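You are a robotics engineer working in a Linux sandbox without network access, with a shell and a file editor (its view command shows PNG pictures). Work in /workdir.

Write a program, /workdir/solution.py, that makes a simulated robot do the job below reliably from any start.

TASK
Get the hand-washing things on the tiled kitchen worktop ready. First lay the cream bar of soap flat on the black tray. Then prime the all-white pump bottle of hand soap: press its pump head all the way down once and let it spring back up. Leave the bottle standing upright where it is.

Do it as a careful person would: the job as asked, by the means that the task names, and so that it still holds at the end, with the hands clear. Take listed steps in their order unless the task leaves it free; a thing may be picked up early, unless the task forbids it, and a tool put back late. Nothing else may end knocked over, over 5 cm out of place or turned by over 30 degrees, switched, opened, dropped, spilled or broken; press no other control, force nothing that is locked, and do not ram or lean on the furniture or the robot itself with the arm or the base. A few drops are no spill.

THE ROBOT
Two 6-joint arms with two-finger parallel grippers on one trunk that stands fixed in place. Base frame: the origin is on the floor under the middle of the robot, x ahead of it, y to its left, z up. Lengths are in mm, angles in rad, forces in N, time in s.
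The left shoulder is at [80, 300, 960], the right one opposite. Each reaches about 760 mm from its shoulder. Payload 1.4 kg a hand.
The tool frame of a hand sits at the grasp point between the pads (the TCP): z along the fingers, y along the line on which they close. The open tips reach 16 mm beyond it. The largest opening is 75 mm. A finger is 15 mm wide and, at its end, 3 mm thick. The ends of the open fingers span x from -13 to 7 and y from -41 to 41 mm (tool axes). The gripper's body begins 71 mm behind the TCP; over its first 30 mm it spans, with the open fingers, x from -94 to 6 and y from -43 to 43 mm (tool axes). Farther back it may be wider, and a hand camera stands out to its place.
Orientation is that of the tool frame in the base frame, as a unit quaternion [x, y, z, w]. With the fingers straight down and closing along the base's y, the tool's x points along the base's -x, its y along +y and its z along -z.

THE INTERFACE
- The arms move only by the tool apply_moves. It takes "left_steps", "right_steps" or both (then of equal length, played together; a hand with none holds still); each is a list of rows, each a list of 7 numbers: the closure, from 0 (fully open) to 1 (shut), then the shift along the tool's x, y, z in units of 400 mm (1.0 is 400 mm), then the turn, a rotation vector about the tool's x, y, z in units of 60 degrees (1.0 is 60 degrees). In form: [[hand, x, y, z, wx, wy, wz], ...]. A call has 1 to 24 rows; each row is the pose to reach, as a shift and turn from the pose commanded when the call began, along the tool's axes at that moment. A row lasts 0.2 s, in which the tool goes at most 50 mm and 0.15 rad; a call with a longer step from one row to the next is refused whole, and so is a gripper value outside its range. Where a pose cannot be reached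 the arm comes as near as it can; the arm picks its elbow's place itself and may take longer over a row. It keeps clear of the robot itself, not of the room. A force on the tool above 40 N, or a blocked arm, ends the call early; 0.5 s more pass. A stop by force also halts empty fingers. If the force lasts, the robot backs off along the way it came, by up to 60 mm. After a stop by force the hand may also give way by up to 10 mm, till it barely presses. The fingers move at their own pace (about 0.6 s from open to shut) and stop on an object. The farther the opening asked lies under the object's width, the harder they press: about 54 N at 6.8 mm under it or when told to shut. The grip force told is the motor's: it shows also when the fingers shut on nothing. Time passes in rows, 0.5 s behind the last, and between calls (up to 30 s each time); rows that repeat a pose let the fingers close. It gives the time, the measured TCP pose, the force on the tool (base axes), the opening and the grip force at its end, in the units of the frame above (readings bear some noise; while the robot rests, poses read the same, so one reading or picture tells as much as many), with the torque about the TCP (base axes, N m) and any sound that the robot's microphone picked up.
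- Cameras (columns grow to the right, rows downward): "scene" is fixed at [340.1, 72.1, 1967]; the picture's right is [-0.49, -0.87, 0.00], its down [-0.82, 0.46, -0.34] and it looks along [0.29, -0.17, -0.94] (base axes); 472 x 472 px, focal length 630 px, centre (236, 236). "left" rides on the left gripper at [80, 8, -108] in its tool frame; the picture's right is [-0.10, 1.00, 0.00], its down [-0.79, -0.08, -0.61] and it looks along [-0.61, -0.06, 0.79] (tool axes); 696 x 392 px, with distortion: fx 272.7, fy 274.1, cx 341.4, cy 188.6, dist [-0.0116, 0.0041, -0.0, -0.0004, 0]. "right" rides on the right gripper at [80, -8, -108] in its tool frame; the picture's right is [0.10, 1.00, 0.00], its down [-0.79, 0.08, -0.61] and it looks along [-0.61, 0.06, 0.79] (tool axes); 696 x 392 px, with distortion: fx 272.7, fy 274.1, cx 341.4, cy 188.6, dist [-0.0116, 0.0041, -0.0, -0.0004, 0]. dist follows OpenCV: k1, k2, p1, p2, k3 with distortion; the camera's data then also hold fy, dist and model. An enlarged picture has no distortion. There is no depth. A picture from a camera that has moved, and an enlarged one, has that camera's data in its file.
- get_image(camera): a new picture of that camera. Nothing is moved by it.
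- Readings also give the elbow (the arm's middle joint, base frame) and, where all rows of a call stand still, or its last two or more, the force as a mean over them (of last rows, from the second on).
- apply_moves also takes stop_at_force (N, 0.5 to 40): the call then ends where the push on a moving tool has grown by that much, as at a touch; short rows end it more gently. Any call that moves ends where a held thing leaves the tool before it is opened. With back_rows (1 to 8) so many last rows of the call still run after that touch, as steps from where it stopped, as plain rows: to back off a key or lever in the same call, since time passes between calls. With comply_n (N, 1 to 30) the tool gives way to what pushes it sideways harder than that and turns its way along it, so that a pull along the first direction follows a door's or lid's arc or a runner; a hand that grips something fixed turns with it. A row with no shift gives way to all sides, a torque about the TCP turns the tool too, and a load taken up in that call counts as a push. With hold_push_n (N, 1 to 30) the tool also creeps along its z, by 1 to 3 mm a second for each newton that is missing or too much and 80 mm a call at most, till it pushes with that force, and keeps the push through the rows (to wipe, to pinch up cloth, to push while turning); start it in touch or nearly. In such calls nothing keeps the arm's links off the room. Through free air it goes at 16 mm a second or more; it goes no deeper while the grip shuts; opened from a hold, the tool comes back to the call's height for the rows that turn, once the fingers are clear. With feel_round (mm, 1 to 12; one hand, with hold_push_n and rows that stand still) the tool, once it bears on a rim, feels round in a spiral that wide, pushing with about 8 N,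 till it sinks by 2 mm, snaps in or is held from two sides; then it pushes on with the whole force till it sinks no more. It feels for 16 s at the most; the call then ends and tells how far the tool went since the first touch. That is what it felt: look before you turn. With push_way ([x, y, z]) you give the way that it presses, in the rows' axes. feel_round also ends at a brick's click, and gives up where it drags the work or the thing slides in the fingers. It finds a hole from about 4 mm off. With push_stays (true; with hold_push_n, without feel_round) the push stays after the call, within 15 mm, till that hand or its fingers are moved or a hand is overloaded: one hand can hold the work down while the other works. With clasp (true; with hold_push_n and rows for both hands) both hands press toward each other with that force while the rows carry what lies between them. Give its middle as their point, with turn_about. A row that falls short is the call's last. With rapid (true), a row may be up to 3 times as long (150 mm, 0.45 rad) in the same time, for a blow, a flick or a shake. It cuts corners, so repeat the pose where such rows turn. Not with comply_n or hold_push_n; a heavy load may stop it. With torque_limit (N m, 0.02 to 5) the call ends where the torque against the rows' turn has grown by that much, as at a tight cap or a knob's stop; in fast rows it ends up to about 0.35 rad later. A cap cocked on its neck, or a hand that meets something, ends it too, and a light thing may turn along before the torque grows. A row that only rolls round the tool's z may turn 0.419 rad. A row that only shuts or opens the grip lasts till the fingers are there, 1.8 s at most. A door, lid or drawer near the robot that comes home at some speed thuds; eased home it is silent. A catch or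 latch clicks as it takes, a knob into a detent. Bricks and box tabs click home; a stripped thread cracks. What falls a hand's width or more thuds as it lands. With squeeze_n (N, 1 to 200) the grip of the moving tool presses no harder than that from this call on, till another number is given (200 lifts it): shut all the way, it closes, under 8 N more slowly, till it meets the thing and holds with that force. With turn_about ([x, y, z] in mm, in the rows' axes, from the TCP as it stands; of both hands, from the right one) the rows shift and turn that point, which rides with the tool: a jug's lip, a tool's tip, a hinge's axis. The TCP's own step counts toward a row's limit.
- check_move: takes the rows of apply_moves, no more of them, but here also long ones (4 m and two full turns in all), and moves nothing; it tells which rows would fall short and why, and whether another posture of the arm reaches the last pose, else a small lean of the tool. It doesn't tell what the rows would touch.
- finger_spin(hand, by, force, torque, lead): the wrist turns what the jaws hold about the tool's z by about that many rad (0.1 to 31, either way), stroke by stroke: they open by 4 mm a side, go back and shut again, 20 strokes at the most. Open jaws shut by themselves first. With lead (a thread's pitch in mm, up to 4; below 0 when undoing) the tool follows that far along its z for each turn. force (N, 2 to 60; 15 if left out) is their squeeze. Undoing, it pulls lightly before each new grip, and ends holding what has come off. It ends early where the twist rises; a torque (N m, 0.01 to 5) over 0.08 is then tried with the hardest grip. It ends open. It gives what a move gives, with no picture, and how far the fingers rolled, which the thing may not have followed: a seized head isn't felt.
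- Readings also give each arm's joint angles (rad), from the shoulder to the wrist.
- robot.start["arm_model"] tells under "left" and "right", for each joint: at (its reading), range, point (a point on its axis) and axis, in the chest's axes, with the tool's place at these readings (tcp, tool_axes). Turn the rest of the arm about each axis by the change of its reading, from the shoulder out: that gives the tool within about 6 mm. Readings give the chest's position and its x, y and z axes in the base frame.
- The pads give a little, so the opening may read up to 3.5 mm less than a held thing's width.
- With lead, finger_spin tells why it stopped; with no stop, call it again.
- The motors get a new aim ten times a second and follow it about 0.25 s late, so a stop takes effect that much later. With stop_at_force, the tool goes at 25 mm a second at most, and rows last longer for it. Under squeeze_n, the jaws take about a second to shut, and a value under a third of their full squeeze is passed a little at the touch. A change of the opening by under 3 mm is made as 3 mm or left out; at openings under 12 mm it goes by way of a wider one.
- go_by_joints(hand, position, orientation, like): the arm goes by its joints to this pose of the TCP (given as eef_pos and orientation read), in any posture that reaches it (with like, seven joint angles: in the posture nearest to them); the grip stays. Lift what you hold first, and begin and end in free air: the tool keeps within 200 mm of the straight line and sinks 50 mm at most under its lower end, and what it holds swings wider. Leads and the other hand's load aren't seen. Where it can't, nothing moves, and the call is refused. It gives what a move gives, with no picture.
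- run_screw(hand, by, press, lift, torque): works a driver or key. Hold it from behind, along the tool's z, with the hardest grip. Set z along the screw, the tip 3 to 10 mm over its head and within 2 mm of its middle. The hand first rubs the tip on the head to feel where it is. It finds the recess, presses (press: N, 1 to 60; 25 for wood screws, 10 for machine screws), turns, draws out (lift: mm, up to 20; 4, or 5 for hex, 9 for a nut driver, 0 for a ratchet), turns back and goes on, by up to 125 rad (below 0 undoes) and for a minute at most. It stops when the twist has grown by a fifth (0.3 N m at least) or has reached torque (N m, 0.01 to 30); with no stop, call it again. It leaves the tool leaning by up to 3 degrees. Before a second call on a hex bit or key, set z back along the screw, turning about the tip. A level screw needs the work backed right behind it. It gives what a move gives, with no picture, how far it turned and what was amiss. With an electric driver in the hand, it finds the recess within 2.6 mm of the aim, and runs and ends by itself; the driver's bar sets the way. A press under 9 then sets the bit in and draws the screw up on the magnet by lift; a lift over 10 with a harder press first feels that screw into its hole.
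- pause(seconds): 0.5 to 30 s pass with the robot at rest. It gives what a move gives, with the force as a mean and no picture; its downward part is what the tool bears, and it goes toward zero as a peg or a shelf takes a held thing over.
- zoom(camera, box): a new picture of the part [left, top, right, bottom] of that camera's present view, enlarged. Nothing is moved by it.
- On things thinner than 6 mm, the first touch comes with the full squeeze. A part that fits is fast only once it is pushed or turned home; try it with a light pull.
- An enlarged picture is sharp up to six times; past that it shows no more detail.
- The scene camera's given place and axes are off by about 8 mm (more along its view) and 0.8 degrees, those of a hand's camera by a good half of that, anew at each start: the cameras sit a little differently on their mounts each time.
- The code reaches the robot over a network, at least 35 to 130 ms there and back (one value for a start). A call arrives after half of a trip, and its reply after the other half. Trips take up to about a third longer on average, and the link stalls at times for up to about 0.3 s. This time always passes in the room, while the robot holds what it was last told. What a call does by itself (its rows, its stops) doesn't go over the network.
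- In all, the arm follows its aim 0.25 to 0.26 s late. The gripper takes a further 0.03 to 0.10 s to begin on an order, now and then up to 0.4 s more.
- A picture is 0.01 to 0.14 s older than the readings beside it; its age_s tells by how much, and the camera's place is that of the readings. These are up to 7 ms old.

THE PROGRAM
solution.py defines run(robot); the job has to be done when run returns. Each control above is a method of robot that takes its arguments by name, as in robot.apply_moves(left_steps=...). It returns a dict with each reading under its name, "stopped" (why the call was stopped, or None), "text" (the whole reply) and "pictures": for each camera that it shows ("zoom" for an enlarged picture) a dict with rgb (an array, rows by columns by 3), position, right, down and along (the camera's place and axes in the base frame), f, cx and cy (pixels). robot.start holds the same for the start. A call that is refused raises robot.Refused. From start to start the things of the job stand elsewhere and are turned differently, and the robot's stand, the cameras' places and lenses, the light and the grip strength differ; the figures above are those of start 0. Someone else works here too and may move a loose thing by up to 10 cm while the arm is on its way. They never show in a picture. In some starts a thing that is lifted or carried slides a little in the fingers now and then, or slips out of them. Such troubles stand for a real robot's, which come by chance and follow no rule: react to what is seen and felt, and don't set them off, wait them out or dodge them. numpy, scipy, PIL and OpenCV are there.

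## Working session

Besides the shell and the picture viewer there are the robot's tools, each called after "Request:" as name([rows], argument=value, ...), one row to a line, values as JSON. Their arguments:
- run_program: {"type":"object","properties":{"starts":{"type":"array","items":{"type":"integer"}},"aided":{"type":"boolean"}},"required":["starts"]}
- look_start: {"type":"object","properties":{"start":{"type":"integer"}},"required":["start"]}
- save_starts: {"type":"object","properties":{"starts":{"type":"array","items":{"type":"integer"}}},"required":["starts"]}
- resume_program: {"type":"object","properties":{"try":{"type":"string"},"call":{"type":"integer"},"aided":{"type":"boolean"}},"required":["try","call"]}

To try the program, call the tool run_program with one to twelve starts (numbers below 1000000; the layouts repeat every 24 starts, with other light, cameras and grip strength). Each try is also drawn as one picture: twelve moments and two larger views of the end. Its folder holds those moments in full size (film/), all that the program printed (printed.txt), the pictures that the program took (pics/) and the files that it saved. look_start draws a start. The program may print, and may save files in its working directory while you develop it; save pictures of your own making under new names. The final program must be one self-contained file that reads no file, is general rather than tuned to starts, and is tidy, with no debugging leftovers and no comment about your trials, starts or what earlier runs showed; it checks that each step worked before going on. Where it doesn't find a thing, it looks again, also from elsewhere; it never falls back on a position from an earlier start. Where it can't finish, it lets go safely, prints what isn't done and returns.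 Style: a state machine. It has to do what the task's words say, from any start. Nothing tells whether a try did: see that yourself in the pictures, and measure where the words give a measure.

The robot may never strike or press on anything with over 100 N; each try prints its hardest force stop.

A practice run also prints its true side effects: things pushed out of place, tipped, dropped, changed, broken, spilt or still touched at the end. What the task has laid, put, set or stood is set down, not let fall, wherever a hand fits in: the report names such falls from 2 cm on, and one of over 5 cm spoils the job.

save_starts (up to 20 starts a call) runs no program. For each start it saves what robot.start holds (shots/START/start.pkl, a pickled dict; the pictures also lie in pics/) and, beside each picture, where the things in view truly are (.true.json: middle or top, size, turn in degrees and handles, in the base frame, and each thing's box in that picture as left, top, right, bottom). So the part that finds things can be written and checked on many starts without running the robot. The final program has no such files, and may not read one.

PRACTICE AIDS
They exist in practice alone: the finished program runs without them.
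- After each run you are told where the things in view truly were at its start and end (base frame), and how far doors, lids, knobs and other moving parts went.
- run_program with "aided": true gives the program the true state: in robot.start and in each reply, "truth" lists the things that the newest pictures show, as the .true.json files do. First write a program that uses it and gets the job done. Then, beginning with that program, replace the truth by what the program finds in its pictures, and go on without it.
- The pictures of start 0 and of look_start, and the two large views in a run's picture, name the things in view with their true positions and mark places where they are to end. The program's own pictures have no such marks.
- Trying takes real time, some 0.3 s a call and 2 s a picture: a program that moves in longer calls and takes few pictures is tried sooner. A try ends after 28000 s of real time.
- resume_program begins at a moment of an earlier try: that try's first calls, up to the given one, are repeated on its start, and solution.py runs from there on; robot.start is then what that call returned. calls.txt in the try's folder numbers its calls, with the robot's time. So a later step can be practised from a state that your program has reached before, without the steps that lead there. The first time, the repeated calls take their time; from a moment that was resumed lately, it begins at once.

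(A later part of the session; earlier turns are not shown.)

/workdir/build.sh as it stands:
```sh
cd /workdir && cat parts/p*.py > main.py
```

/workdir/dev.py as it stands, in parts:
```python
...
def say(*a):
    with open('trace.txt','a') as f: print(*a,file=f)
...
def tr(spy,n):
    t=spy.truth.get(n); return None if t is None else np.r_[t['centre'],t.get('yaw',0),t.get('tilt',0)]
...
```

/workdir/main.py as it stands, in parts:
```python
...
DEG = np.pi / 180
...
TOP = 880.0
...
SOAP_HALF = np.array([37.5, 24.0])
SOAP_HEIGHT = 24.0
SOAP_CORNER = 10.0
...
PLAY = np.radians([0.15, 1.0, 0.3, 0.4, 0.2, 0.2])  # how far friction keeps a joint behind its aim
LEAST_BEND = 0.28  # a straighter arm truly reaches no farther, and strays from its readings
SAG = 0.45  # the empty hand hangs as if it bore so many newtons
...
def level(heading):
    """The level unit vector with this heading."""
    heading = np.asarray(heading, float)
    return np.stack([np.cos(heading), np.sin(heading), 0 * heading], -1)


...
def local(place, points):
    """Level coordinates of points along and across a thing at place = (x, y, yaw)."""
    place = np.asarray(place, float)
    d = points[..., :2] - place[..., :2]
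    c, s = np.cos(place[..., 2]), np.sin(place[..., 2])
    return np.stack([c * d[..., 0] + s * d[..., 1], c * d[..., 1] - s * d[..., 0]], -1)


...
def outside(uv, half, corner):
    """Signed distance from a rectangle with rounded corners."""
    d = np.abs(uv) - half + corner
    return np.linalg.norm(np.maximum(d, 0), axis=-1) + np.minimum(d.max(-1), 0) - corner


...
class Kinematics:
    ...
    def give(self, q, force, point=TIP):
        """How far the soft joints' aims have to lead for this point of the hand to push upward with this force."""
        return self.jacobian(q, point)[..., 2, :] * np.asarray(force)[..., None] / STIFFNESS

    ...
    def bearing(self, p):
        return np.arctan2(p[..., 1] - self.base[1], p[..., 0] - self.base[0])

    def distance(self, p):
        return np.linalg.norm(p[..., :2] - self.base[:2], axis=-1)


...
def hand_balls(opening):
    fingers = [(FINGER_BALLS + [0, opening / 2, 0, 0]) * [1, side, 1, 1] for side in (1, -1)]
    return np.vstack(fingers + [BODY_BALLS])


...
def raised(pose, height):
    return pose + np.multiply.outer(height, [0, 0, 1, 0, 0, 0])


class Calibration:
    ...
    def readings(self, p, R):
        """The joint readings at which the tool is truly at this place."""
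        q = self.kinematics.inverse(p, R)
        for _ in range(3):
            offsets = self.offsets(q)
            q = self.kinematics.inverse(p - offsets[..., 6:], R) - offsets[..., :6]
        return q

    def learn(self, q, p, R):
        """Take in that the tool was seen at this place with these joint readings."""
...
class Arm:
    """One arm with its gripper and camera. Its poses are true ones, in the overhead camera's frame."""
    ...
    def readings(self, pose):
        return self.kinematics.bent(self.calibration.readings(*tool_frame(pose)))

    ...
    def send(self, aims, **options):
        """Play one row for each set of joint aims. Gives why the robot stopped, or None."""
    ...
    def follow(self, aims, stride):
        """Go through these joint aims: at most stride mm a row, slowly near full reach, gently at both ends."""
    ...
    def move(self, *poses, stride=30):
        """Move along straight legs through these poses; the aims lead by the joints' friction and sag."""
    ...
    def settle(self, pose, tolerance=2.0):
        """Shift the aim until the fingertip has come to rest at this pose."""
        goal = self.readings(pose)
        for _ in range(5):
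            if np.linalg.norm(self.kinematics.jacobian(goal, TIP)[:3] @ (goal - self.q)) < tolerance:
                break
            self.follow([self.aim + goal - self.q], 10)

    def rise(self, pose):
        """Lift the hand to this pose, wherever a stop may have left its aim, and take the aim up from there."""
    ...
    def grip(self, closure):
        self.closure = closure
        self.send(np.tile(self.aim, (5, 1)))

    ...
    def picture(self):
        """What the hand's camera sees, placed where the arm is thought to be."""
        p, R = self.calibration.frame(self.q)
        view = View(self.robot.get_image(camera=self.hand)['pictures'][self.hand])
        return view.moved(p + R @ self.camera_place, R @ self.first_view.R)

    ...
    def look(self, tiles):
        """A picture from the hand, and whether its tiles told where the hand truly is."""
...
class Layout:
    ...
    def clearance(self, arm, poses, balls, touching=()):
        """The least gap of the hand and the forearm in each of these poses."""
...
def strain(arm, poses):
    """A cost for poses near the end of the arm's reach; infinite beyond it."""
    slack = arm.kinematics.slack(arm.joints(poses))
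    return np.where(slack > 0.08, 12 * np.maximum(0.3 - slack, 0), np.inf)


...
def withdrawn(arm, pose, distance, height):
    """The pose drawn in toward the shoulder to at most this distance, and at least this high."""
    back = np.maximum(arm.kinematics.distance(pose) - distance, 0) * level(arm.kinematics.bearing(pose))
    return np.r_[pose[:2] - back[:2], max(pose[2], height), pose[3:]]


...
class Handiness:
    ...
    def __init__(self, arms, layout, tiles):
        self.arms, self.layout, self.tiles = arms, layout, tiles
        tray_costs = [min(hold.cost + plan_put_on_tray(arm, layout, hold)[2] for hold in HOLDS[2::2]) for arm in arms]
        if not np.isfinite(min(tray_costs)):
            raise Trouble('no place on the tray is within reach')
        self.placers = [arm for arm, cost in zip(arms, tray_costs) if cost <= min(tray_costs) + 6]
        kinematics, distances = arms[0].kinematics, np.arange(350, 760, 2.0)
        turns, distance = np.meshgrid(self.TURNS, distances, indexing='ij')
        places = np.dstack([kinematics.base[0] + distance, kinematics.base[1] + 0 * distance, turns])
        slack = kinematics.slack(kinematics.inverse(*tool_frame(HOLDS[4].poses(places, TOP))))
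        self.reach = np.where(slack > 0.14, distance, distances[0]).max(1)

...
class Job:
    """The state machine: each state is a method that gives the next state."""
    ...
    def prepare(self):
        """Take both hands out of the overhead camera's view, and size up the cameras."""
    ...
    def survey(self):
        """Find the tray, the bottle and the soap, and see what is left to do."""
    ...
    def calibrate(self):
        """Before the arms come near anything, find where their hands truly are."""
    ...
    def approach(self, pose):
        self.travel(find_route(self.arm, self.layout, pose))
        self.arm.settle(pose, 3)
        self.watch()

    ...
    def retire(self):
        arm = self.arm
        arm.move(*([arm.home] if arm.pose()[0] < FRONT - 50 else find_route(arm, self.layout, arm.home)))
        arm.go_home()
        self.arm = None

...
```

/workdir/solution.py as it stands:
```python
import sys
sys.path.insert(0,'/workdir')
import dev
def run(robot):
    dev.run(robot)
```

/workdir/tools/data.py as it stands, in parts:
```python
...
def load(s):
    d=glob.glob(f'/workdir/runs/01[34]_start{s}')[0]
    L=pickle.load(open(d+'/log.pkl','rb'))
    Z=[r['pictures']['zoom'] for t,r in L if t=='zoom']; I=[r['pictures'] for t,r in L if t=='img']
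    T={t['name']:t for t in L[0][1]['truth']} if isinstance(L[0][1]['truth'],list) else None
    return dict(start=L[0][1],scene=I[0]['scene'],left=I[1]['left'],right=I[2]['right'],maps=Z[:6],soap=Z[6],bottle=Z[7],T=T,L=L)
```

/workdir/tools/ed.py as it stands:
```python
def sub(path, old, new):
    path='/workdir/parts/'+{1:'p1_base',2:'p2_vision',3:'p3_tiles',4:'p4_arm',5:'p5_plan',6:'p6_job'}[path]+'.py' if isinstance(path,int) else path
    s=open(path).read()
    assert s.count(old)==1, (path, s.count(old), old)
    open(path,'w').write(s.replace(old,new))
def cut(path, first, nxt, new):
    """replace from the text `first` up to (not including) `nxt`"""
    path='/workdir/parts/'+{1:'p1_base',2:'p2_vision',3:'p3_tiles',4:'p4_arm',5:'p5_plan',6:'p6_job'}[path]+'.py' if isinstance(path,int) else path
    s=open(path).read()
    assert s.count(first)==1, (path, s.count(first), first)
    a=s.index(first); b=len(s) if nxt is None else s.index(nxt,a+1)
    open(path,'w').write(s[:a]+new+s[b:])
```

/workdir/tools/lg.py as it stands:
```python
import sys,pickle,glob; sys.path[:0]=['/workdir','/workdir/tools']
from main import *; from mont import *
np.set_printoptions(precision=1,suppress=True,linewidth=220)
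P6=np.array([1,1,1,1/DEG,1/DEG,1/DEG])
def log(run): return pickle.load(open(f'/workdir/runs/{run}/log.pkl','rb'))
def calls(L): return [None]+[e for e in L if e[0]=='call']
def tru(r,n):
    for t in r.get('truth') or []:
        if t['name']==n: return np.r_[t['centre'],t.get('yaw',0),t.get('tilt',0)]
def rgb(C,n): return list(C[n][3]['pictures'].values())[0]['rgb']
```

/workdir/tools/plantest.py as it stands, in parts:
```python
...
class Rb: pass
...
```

```bash
cd /workdir && cut -c1-170 runs/012_start0/trace.txt; sed -n '1,60p' runs/012_start0/solution.py; python3 - <<'E'
import pickle,numpy as np
np.set_printoptions(precision=0,suppress=True)
L=pickle.load(open('/workdir/tools/layouts.pkl','rb'))
for s in range(24):
    d=L[s]; f=lambda p:(round(np.hypot(p[0]-60,p[1]-300)),round(np.hypot(p[0]-60,p[1]+300)))
    print(s,d['soap']*[1,1,57.3],f(d['soap']),'tray',d['tray']*[1,1,57.3],'bottle',d['bottle'][:2],f(d['bottle'])[1])
E
```

```text
move None 1.4 [398.1, -302.2, 982.3] tilt 0.4 F [-3.9, 0.3, -3.4]  op 0.0 []
go None 2.8 [602.9, -183.1, 1080.3] tilt 81.7 F [7.7, 1.2, 0.3]  op 0.0 []
move None 5.7 [746.2, -152.7, 1076.5] tilt 83.1 F [0.5, -0.4, 1.2] [-5.22, -1.08, -0.42] op 0.0 []
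move None 8.5 [745.6, -152.2, 1038.8] tilt 82.3 F [-0.7, -0.3, 1.6] [0.44, -0.24, 2.37] op 0.0 []
A stopped in row 11 (right hand): the arm was blocked (hand on something outside); the commanded pose is now the measured one 11.3 [752.3, -149.7, 1032.3] tilt 85.9 F [-4
['stopped in row 11 (right hand): the arm was blocked (hand on something outside); the commanded pose is now the measured one']
   pump 2.1 {'name': 'hand soap bottle', 'centre': [739.0, -153.0, 959.0], 'size': [50.0, 50.0, 144.0], 'yaw': -4.0, 'tilt': 5, 'foot_top_z': [885.0, 1033.0]}
21 299.63057454815555 0.8228400108360286
22 311.83330583313926 0.8620230695173353
23 323.8671075998446 0.9012061281984519
24 335.72754813692956 0.9403891868793756
25 347.4102751654105 0.9795722455601025
26 358.9110180221339 1.0187553042406299
27 370.2255898409073 1.0579383629209538
28 381.3498897291018 1.097121421601071
29 392.279904938302 1.136304480280979
30 403.0117130281383 1.1754875389606734
31 413.54148402286125 1.2146705976401517
32 423.865482560572 1.2538536563194091
33 433.98007003528784 1.2930367149984427
34 443.8817067322753 1.3322197736772494
35 453.56695395727826 1.3714028323558238
36 463.032476160482 1.4105858910341647
move None 12.3 [750.0, -149.5, 1040.5] tilt 79.7 F [-5.9, -1.2, -3.2]  op 0.0 []
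move None 13.7 [630.7, -175.5, 1038.0] tilt 78.4 F [4.2, 0.9, 0.8]  op 0.0 []
go None 14.7 [595.7, -182.9, 1080.9] tilt 65.7 F [4.9, 0.9, 0.5]  op 0.0 []
move stopped in row 11 (right hand): the arm was blocked; the commanded pose is now the measured one 17.7 [713.6, -158.1, 1050.9] tilt 62.6 F [8.1, 1.8, 1.0]  op 0.0 ['ri
move stopped in row 6 (right hand): the arm was blocked; the commanded pose is now the measured one 20.0 [731.4, -153.9, 1081.0] tilt 70.8 F [5.4, 1.5, 1.7] [0.3, 0.12, 1
A stopped in row 24 (right hand): the arm was blocked (hand on something outside); the commanded pose is now the measured one 25.9 [653.1, -171.2, 881.1] tilt 35.3 F [0.6
['stopped in row 24 (right hand): the arm was blocked (hand on something outside); the commanded pose is now the measured one']
   pump -0.0 {'name': 'hand soap bottle', 'centre': [730.0, -154.0, 957.0], 'size': [50.0, 50.0, 144.0], 'yaw': -4.0, 'tilt': 0, 'foot_top_z': [885.0, 1029.0]}
21 263.2748721606561 0.764576000046295
22 273.683692064552 0.8009631823263185
23 283.92762407293867 0.8373503646208017
24 294.00349975582736 0.8737375469288544
25 303.90821946400376 0.9101247292495773
26 313.63875381857287 0.9465119115820619
27 323.19214521517495 0.9828990939253907
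28 332.5655093397605 1.0192862762786328
29 341.75603669393416 1.0556734586408487
30 350.76099412872003 1.092060641011086
31 359.5777263862048 1.1284478233883808
32 368.20365764902994 1.1648350057717543
33 376.6362930980744 1.2012221881602174
34 384.87322047899903 1.2376093705527644
35 392.9121116786141 1.2739965529483752
36 400.75072431226965 1.3103837353460162
move None 26.9 [642.2, -173.4, 908.7] tilt 32.1 F [2.5, 1.1, 0.5]  op 0.0 ["right hand out of reach, approached as far as the arm canrow 2 (row 2: the arm can't take that
move None 28.4 [525.1, -197.1, 916.2] tilt 33.9 F [0.9, -0.6, 0.2]  op 0.0 []
go None 29.5 [403.0, -300.2, 1005.2] tilt 31.8 F [-2.0, 1.5, 0.3]  op 0.0 []
move None 30.9 [396.9, 299.6, 988.5] tilt 0.6 F [-4.0, 0.0, -2.1]  op 0.0 []
go None 32.0 [634.4, 81.3, 975.0] tilt 47.3 F [-8.5, 1.8, -2.3]  op 0.0 []
move None 33.2 [637.6, 87.0, 945.6] tilt 46.7 F [-5.5, 1.6, -1.4] [-3.54, 0.75, -0.32] op 0.0 []
move None 34.9 [639.7, 86.0, 928.4] tilt 47.2 F [6.5, -2.4, 2.4] [7.67, -3.14, 2.56] op 0.0 []
B None 40.2 [607.5, 97.9, 927.8] tilt 47.7 F [-5.4, 2.5, -1.9]  op 0.0 []
3.5 {'name': 'bar of soap', 'centre': [644.0, 79.0, 892.0], 'size': [75.0, 48.0, 24.0], 'yaw': -56.0, 'tilt': 0, 'foot_top_z': [880.0, 904.0]}
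move None 41.3 [602.8, 99.5, 974.9] tilt 45.8 F [-5.4, 2.3, -3.7]  op 0.0 []
go None 42.4 [452.0, 248.1, 1001.2] tilt 30.3 F [-0.5, 0.4, -0.2]  op 0.0 []
go None 43.7 [624.6, 91.3, 971.9] tilt 46.8 F [-7.6, 2.8, -3.2]  op 0.0 []
move None 44.8 [625.8, 90.1, 944.0] tilt 46.7 F [5.2, -1.8, 1.2] [6.33, -2.34, 1.38] op 0.0 []
move None 46.6 [627.1, 88.6, 931.9] tilt 47.5 F [3.9, -1.5, 1.9] [3.59, -1.39, 1.61] op 0.0 []
B None 51.9 [599.7, 99.1, 928.1] tilt 47.9 F [-0.4, 0.1, -1.1]  op 0.0 []
8 {'name': 'bar of soap', 'centre': [628.0, 85.0, 892.0], 'size': [75.0, 48.0, 24.0], 'yaw': -55.0, 'tilt': 0, 'foot_top_z': [880.0, 904.0]}
move None 53.1 [596.8, 101.0, 976.9] tilt 46.7 F [-5.3, 2.4, -3.9]  op 0.0 []
go None 54.2 [452.6, 249.9, 1002.2] tilt 30.5 F [2.3, -0.8, 1.1]  op 0.0 []
go None 55.3 [610.0, 97.4, 974.7] tilt 47.2 F [-9.4, 3.1, -2.1]  op 0.0 []
move None 56.5 [610.7, 93.6, 954.3] tilt 47.3 F [-0.1, 0.7, 2.2] [0.19, -0.75, 1.72] op 0.0 []
move None 58.7 [610.9, 94.6, 927.3] tilt 47.1 F [-5.2, 1.7, 0.5] [-5.21, 1.88, 0.4] op 0.0 []
B None 63.9 [583.1, 104.5, 927.2] tilt 48.4 F [-3.5, 1.1, -0.8]  op 0.0 []
14 {'name': 'bar of soap', 'centre': [628.0, 85.0, 892.0], 'size': [75.0, 48.0, 24.0], 'yaw': -55.0, 'tilt': 0, 'foot_top_z': [880.0, 904.0]}
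move None 65.0 [578.3, 106.6, 968.0] tilt 45.2 F [-5.0, 2.1, -3.3]  op 0.0 []
go None 66.0 [451.6, 249.4, 1001.2] tilt 30.4 F [4.6, -1.6, 2.3]  op 0.0 []
import sys
sys.path.insert(0,'/workdir')
from xp import *
def run(robot):
    x=X(robot); h='right'
    x.shift(h,[0,0,100],cl=1)
    def rep(r):
        say(extra(r)); x.img(h); say('   pump',truth(x.last,'hand soap pump')['now'],truth(x.last,'hand soap bottle'))
    for t,off in((82,[20,-15,-24]),(66,[13,-16,-19])):
        pump=np.array([727.8,-136.7,1057])+off
        az=azim(h,pump); R=pose(az,t); u=np.array([np.cos(np.radians(az)),np.sin(np.radians(az)),0])
        b=0 if t>70 else 12
        x.go(h,pump-u*150+[0,0,50],R)
        x.move(h,pump-u*b+[0,0,30],R,step=15,hold=2)
        x.move(h,pump-u*b+[0,0,3],R,step=5,hold=2); x.img(h)
        F=[3,6,9,12,15,18]+list(range(19,37))
        rows=pressrows(x,h,F,drop=np.minimum(13,np.array(F)))
        r=x.up('A',robot.apply_moves(right_steps=rows),h); rep(r)
        for f,w in zip(F,rows): say(f,np.linalg.norm(w[1:4])*400,np.linalg.norm(w[4:])*np.pi/3) if f>20 else 0
        x.shift(h,[0,0,40]); x.shift(h,-u*120)
    x.go(h,[400,-300,1000],pose(0,30))
    h='left'; x.shift(h,[0,0,100],cl=1)
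    for F in(3.5,8,14):
        x.img('scene'); c=np.array(truth(x.last,'bar of soap')['centre'])+[-9,7,16]
        az=azim(h,c); R=pose(az,47); tip=np.array([4,0,16.]); u=np.array([np.cos(np.radians(az)),np.sin(np.radians(az)),0])
        x.go(h,c+[0,0,50]-R@tip,R); x.move(h,c+[0,0,25]-R@tip,R,hold=2); x.move(h,c+[0,0,7]-R@tip,R,step=5,hold=2); x.img(h)
        it=[(u*0,F*k/5) for k in range(1,6)]+[(-u*k*3.,F) for k in range(1,13)]+[(-u*36,F*k/5) for k in (5,4,3,2,1,0)]
        x.up('B',robot.apply_moves(left_steps=pathrows(x,h,it)),h); x.img(h); say(F,truth(x.last,'bar of soap'))
        x.shift(h,[0,0,60]); x.go(h,[450,250,1000],pose(0,30))
    x.save()
0 [654.  75. -56.] (635, 702) tray [ 729. -204.   86.] bottle [ 732. -154.] 688
1 [548. 132. -11.] (516, 652) tray [ 726. -115. -106.] bottle [ 712. -163.] 666
2 [ 627.   86. -134.] (606, 686) tray [ 636. -260.  -77.] bottle [ 647. -309.] 587
3 [633.  73. 159.] (616, 684) tray [ 655. -214.  -99.] bottle [ 647. -263.] 588
4 [648.  49.  23.] (639, 684) tray [ 637. -198.  -61.] bottle [ 662. -242.] 605
5 [551. 111. 147.] (526, 640) tray [ 652. -134.   30.] bottle [ 695. -109.] 663
6 [663.   4. -63.] (672, 675) tray [ 630. -183.  175.] bottle [ 580. -178.] 534
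7 [662. 118.  -5.] (629, 733) tray [ 701. -107.  -91.] bottle [ 700. -157.] 656
8 [769. 171. -94.] (721, 851) tray [ 623. -199.  -55.] bottle [ 652. -240.] 595
9 [ 769.  -13. -118.] (775, 765) tray [ 644. -248.   88.] bottle [ 645. -198.] 594
10 [688.  63. 122.] (671, 725) tray [ 672. -284.  111.] bottle [ 654. -237.] 597
11 [679.  39. 127.] (672, 706) tray [ 636. -213.   -6.] bottle [ 686. -219.] 631
12 [632. 170.  79.] (587, 740) tray [ 685. -177.  114.] bottle [ 665. -131.] 628
13 [658.  71.  37.] (640, 704) tray [ 687. -121. -180.] bottle [ 637. -121.] 604
14 [ 765.  109. -111.] (730, 815) tray [ 699. -100.  -10.] bottle [ 748. -108.] 714
15 [587.  75. 114.] (573, 647) tray [ 742. -166.  110.] bottle [ 725. -119.] 689
16 [623.  64. 139.] (610, 670) tray [ 739. -241.   87.] bottle [ 742. -191.] 691
17 [576.  88.  91.] (558, 646) tray [ 783. -122. -117.] bottle [ 760. -166.] 713
18 [627. -74. -48.] (679, 610) tray [ 653. -277. -177.] bottle [ 603. -280.] 543
19 [ 681.  184. -147.] (632, 787) tray [659. -89. 153.] bottle [615. -67.] 602
20 [691. 161.  72.] (646, 781) tray [709. -28.  12.] bottle [758. -18.] 753
21 [626. 120. -63.] (594, 705) tray [ 633. -220. -155.] bottle [ 588. -241.] 531
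22 [688. 101. -12.] (659, 745) tray [ 794. -136.  -77.] bottle [ 806. -185.] 755
23 [ 635.  108. -119.] (606, 705) tray [ 670. -145.    8.] bottle [ 720. -138.] 680
```

```bash
cd /workdir/tools && cat > e1.py <<'E'
from ed import *
sub(1,"LEAST_BEND = 0.28","LEAST_BEND = 0.34")
sub(5,"np.where(slack > 0.08, 12 * np.maximum(0.3 - slack, 0), np.inf)","np.where(slack > 0.04, 14 * np.maximum(0.24 - slack, 0), np.inf)")
sub(5,"np.where(slack > 0.14, distance","np.where(slack > 0.1, distance")
E
python3 e1.py; cd ..; sh build.sh; cat > solution.py <<'E'
import sys
sys.path.insert(0,'/workdir')
import dev,pickle,main
from main import *
def exp(robot):
    J=Job(robot); J.prepare(); J.survey(); J.calibrate(); J.survey()
    for tilt,roll,F,beyond in (72,85,2.5,0),(72,85,4,0),(72,85,8,0),(62,55,3,0),(52,0,3,0),(52,0,7,0):
        L=J.layout; arm=min(J.arms,key=lambda a:a.kinematics.distance(L.soap)); K=arm.kinematics; J.arm=arm
        b=K.bearing(L.soap); u=level(b); best=None
        for back in np.arange(-beyond,30,2.):
            for sg in(1,-1):
                pose=np.r_[L.soap[:2]-back*u[:2],TOP+SOAP_HEIGHT+2,b,tilt*DEG,sg*roll*DEG]
                if best is None and np.isfinite(strain(arm,raised(pose,10))) and L.clearance(arm,pose,hand_balls(0),['soap'])>0 and outside(local(L.soap,pose),SOAP_HALF,SOAP_CORNER)<-7: best=pose,back
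        if best is None: dev.say('M',tilt,roll,F,'no pose'); continue
        pose,back=best; t0=dev.tr(robot,'bar of soap')
        arm.grip(1); J.approach(withdrawn(arm,raised(pose,25),K.distance(pose)-10,0)); ok=arm.look(J.tiles)[1]
        arm.move(raised(pose,10),stride=8); arm.settle(raised(pose,10))
        r=arm.readings(pose); arm.follow([r+K.give(r,-2.0)],8); z=arm.pose()-pose; pose[2]+=z[2]; arm.picture()
        n=14; ps=pose-np.linspace(0,40,n+1)[1:,None]*np.r_[u,0,0,0]; ps=np.r_[[pose]*4,ps,[ps[-1]]*6]
        Fs=np.r_[np.linspace(2,F,5)[1:],[F]*n,F,F,np.linspace(F,2,5)[1:]]
        g=arm.readings(ps); st=arm.send(g+K.give(g,-Fs)); end=arm.pose()-pose; arm.picture()
        arm.rise(raised(arm.pose(),25)); J.retire(); J.survey(); t1=dev.tr(robot,'bar of soap')
        dev.say('M',tilt,roll,F,arm.hand,ok,'r %.0f back'%K.distance(pose),back,'touch',z[:3],'tip moved %.0f dz %.0f'%(-end[:3]@u,end[2]),'soap moved %.0f side %.0f yaw %.0f'%(-(t1-t0)[:3]@u,np.cross(u,(t1-t0)[:3])[2],(t1-t0)[3]),(st or '')[:20])
def run(robot):
    dev.run(robot,exp)
E
```

```text
(no output)
```

Request:
run_program(starts=[9,14,8], aided=true)

```text
start 9: the program ran to its end; ended at 68 s after 57 calls; force stops 0; side effects: hand soap was pushed out of place; hand soap is still touched; picture: runs/038_start9/film.png
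truly, at the start (base frame, mm): bar of soap middle [769.0, -13.0, 892.0], turned -118.0 degrees; hand soap pump middle [645.0, -206.0, 1050.0], slid to -0.0 (shut 0.0, open 13.0); left burner knob middle [507.0, -430.0, 780.0], turned to 0.0 degrees (shut 0.0, open 150.0); rear burner knob middle [507.0, -430.0, 700.0], turned to 0.0 degrees (shut 0.0, open 150.0); lacquer tray middle [644.0, -248.0, 889.0], turned 88.0 degrees; hand soap bottle middle [645.0, -198.0, 957.0], turned -1.0 degrees; chopstick drawer middle [702.0, -61.0, 767.0], slid to 0.0 (shut 0.0, open 400.0); right sink cupboard door middle [523.0, 448.0, 505.0], turned to 0.0 degrees (shut 0.0, open 100.0); fish grill drawer middle [602.0, -655.0, 704.0], slid to 0.0 (shut 0.0, open 320.0)
truly, at the end (base frame, mm): bar of soap middle [769.0, -13.0, 892.0], turned -118.0 degrees; tea tray top [644.0, -248.0, 885.0], turned 88.0 degrees; hand soap pump middle [666.0, -196.0, 1050.0], slid to -0.0 (shut 0.0, open 13.0); chopstick drawer middle [702.0, -61.0, 767.0], slid to 0.0 (shut 0.0, open 400.0); hand soap bottle middle [671.0, -190.0, 957.0], turned -44.0 degrees; lacquer tray middle [644.0, -248.0, 889.0], turned 88.0 degrees; kettle plug middle [1161.0, -50.0, 985.0], turned -90.0 degrees
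truly, parts that move: hand soap pump slides from 0 (shut) to 13 (open) mm: -0 at the start, -0 to -0 on the way, -0 at the end; left burner knob turns from 0 (shut) to 150 (open) degrees: 0 at the start, 0 to 0 on the way, 0 at the end; rear burner knob turns from 0 (shut) to 150 (open) degrees: 0 at the start, 0 to 0 on the way, 0 at the end; chopstick drawer slides from 0 (shut) to 400 (open) mm: 0 at the start, 0 to 0 on the way, 0 at the end; right sink cupboard door turns from 0 (shut) to 100 (open) degrees: 0 at the start, 0 to 0 on the way, 0 at the end; fish grill drawer slides from 0 (shut) to 320 (open) mm: 0 at the start, 0 to 0 on the way, 0 at the end
hdrawn(arm,raised(pose,25),K.distance(pose)-10,0)); ok=arm.look(J.tiles)[1]
                 ~~~~~~~~~~^^^^^^^^^^^^^^^^^^^^^^^^^^^^^^^^^^^^^^^^^^^^^^^^^^^^^^
  File "/workdir/main.py", line 1706, in approach
    self.watch()
    ~~~~~~~~~~^^
  File "/workdir/main.py", line 1685, in watch
    raise Trouble('the tray or the bottle has been moved')
main.Trouble: the tray or the bottle has been moved

start 14: the program ran to its end; ended at 197 s after 131 calls; force stops 0; side effects: none; picture: runs/038_start14/film.png
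truly, at the start (base frame, mm): bar of soap middle [765.0, 109.0, 892.0], turned -111.0 degrees; tea tray top [699.0, -100.0, 885.0], turned -10.0 degrees; hand soap pump middle [740.0, -107.0, 1050.0], slid to -0.0 (shut 0.0, open 13.0); left burner knob middle [507.0, -430.0, 780.0], turned to 0.0 degrees (shut 0.0, open 150.0); rear burner knob middle [507.0, -430.0, 700.0], turned to -0.0 degrees (shut 0.0, open 150.0); lacquer tray middle [699.0, -100.0, 889.0], turned -10.0 degrees; chopstick drawer middle [702.0, -61.0, 767.0], slid to 0.0 (shut 0.0, open 400.0); hand soap bottle middle [748.0, -108.0, 957.0], turned -100.0 degrees; right sink cupboard door middle [523.0, 448.0, 505.0], turned to 0.0 degrees (shut 0.0, open 100.0); fish grill drawer middle [602.0, -655.0, 704.0], slid to 0.0 (shut 0.0, open 320.0)
truly, at the end (base frame, mm): bar of soap middle [679.0, 168.0, 892.0], turned -127.0 degrees; tea tray top [699.0, -100.0, 885.0], turned -10.0 degrees; hand soap pump middle [740.0, -107.0, 1050.0], slid to -0.0 (shut 0.0, open 13.0); left burner knob middle [507.0, -430.0, 780.0], turned to 0.0 degrees (shut 0.0, open 150.0); rear burner knob middle [507.0, -430.0, 700.0], turned to -0.0 degrees (shut 0.0, open 150.0); lacquer tray middle [699.0, -100.0, 889.0], turned -10.0 degrees
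truly, parts that move: hand soap pump slides from 0 (shut) to 13 (open) mm: -0 at the start, -0 to -0 on the way, -0 at the end; left burner knob turns from 0 (shut) to 150 (open) degrees: 0 at the start, 0 to 0 on the way, 0 at the end; rear burner knob turns from 0 (shut) to 150 (open) degrees: -0 at the start, -0 to -0 on the way, -0 at the end; chopstick drawer slides from 0 (shut) to 400 (open) mm: 0 at the start, 0 to 0 on the way, 0 at the end; right sink cupboard door turns from 0 (shut) to 100 (open) degrees: 0 at the start, 0 to 0 on the way, 0 at the end; fish grill drawer slides from 0 (shut) to 320 (open) mm: 0 at the start, 0 to 0 on the way, 0 at the end

start 8: the program ran to its end; ended at 134 s after 103 calls; force stops 0; side effects: none; picture: runs/038_start8/film.png
truly, at the start (base frame, mm): bar of soap middle [769.0, 171.0, 892.0], turned -94.0 degrees; tea tray top [623.0, -199.0, 886.0], turned -55.0 degrees; hand soap pump middle [648.0, -233.0, 1051.0], slid to -0.0 (shut 0.0, open 13.0); left burner knob middle [507.0, -430.0, 780.0], turned to -0.0 degrees (shut 0.0, open 150.0); lacquer tray middle [623.0, -199.0, 890.0], turned -55.0 degrees; rear burner knob middle [507.0, -430.0, 700.0], turned to 0.0 degrees (shut 0.0, open 150.0); hand soap bottle middle [652.0, -240.0, 957.0], turned -145.0 degrees; chopstick drawer middle [702.0, -61.0, 767.0], slid to 0.0 (shut 0.0, open 400.0); right sink cupboard door middle [523.0, 448.0, 505.0], turned to 0.0 degrees (shut 0.0, open 100.0); fish grill drawer middle [602.0, -655.0, 704.0], slid to 0.0 (shut 0.0, open 320.0)
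truly, at the end (base frame, mm): bar of soap middle [730.0, 174.0, 904.0], turned -94.0 degrees; tea tray top [623.0, -199.0, 886.0], turned -55.0 degrees; hand soap pump middle [648.0, -233.0, 1051.0], slid to -0.0 (shut 0.0, open 13.0); left burner knob middle [507.0, -430.0, 780.0], turned to -0.0 degrees (shut 0.0, open 150.0); hand soap bottle middle [652.0, -240.0, 957.0], turned -145.0 degrees; lacquer tray middle [623.0, -199.0, 890.0], turned -55.0 degrees; rear burner knob middle [507.0, -430.0, 700.0], turned to 0.0 degrees (shut 0.0, open 150.0)
truly, parts that move: hand soap pump slides from 0 (shut) to 13 (open) mm: -0 at the start, -0 to -0 on the way, -0 at the end; left burner knob turns from 0 (shut) to 150 (open) degrees: -0 at the start, -0 to -0 on the way, -0 at the end; rear burner knob turns from 0 (shut) to 150 (open) degrees: 0 at the start, 0 to 0 on the way, 0 at the end; chopstick drawer slides from 0 (shut) to 400 (open) mm: 0 at the start, 0 to 0 on the way, 0 at the end; right sink cupboard door turns from 0 (shut) to 100 (open) degrees: 0 at the start, 0 to 0 on the way, 0 at the end; fish grill drawer slides from 0 (shut) to 320 (open) mm: 0 at the start, 0 to 0 on the way, 0 at the end
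 File "solution.py", line 22, in exp
    arm.rise(raised(arm.pose(),25)); J.retire(); J.survey(); t1=dev.tr(robot,'bar of soap')
                                                 ~~~~~~~~^^
  File "/workdir/dev.py", line 55, in g
    try: r=f(s)
           ~^^^
  File "/workdir/main.py", line 1480, in survey
    raise NotInSight('the soap is not in sight')
main.NotInSight: the soap is not in sight
```

```bash
cd /workdir; for s in 9 14 8; do echo == $s; grep -E "^M|Trouble|Error" runs/038_start$s/trace.txt | cut -c1-200; done
```

```text
== 9
    raise Trouble('the tray or the bottle has been moved')
main.Trouble: the tray or the bottle has been moved
== 14
M 72 85 2.5 left True r 719 back 0.0 touch [-2.8 -0.  -3.7] tip moved 37 dz 2 soap moved 93 side 36 yaw -14 
M 72 85 4 left True r 627 back 0.0 touch [-2.3  0.9 -3. ] tip moved 45 dz -19 soap moved 2 side 1 yaw 0 
M 72 85 8 left True r 625 back 0.0 touch [-2.   0.7 -2.9] tip moved 44 dz -17 soap moved 2 side -1 yaw -2 
M 62 55 3 left True r 624 back 0.0 touch [-3.   2.3 -1. ] tip moved 47 dz -23 soap moved 3 side 0 yaw 0 
M 52 0 3 left True r 620 back 0.0 touch [-3.2  0.9 -1. ] tip moved 50 dz -23 soap moved -1 side -1 yaw 0 
M 52 0 7 left True r 620 back 0.0 touch [-2.  -0.4 -1.3] tip moved 47 dz -23 soap moved 0 side 0 yaw 0 
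== 8
M 72 85 2.5 left True r 704 back 0.0 touch [-2.  -0.4 -2.2] tip moved 43 dz -19 soap moved 2 side -0 yaw 0 
M 72 85 4 left True r 703 back 0.0 touch [-1.4  0.8 -1.5] tip moved 44 dz -19 soap moved 7 side -0 yaw 0 
```

```bash
cd /workdir; sed -n '/> survey/,$p' runs/038_start9/trace.txt | tail -32 | head -22| cut -c1-170; cd tools; cat > t1.py <<'E'
from plantest import *
from lg import log,calls,tru
Lg=log('038_start9'); st=[e for e in Lg if e[0]=='state'][-1]; L=st[3]; r=Rb(); r.start=Lg[0][1]; arm=Arm(r,'right')
for e in Lg:
    if e[0]=='look' and e[1]=='right' and e[3]:
        R=e[5]@arm.first_view.R.T; arm.calibration.learn(e[2],e[4]-R@arm.camera_place,R)
n=0;tb=None
for e in Lg:
    if e[0]=='call': n+=1; tb=tru(e[3],'hand soap bottle') if tru(e[3],'hand soap bottle') is not None else tb
    if e[0]=='send' and e[1]=='right' and n>40:
        arm.q=e[5]; p=arm.pose(); cl=[]
        for q in e[4]:
            arm.q=q; cl.append(L.clearance(arm,arm.pose(),hand_balls(0),['top','floor','rim','soap']))
        print(n,p*P6,np.array(cl),tb)
E
python3 t1.py
```

```text
    34 watch [-0.  -0.2  0.1] 0.6 1.0
    34       [-0.  -0.  89.6] 0.91 0.65
    36 watch [ 0.  -0.2  0.1] 0.54 1.0
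    36       [-0.  -0.  -0.3] 0.91 0.65
    38 watch [ 0.  -0.2  0. ] 0.59 0.94
    38       [-0.  -0.  89.6] 0.91 0.65
   look 40 right True pose [ 611.2 -393.4  951.8   -8.9   35.6    1. ] moved [-0.2  2.8 -1.9  0.7  0.5  0.7] 1.3s
> survey 42  
    46 found [770.9  -5.1  62.8] 0.6 1.0
   soap [770.9  -5.1  62.8] tray [ 647.1 -238.1   88.5] bottle [ 648.3 -190.    89.2] | true [ 769.  -13.  892. -118.    0.] [ 644. -248.  889.   88.    0.] [ 645. -198. 
   grip 47 right 1 0.0
    50 watch [ 0.  -0.3  0.1] 0.61 1.0
    50       [-0.1 -0.  89.7] 0.91 0.65
    52 watch [ 0.1 -0.2  0.1] 0.6 0.85
    52       [-0.  -0.  89.5] 0.91 0.65
   settle 54 [-0.4  2.   4.1] -> [-1.1  1.3 -0.4  0.3 -0.2 -0.1] 1
    55 watch [ 0.  -0.2  0.1] 0.61 0.86
    55       [26.3  8.1 45.7] 0.89 0.63
Traceback (most recent call last):
  File "/workdir/dev.py", line 69, in run
    try: (fn or main.run)(spy)
         ~~~~~~~~~~~~~~~~^^^^^
41 [ 377.1 -356.6  989.1  -10.3   36.3   -0.3] [108.4 109.5 110.8 112.7 114.6 116.9 120.9 128.2 140.8 156.8 174.1 194.6 216.8 228.3 228.3] [ 645. -198.  957.   -1.    0.]
47 [ 378.7 -349.6  984.2   -8.2   36.4    2.8] [222.2 222.2 222.2 222.2 222.2] [ 645. -198.  957.   -1.    0.]
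49 [ 533.4 -105.2  928.2   22.4   72.5  -85.1] [221.8 219.2 215.2 211.1 208.2 206.5 206.  204.6 203.4 203.  200.1 197.2 195.5 195.8 194.4 193.5 192.2 191.1 190.4 190.  188.2 186.8 178.1 152.9 129.4 108.5  99.4  99.4] [ 645. -198.  957.   -1.    0.]
51 [612.  -72.7 928.8  22.5  72.5 -85. ] [91.6 81.2 69.7 57.8 57.8] [ 645. -198.  957.   -1.    0.]
53 [755.4 -10.5 933.   22.5  72.8 -85.3] [ 44.9  19.   -4.4 -15.2 -13.3  -9.2  -5.9  -3.2  -1.    0.7   2.2   3.4   4.5   5.6   6.1   6.1] [ 671. -190.  957.  -43.    0.]
54 [754.7 -11.2 928.5  22.8  71.8 -85.2] [5.3 4.4 4.4] [ 671. -190.  957.  -44.    0.]
```

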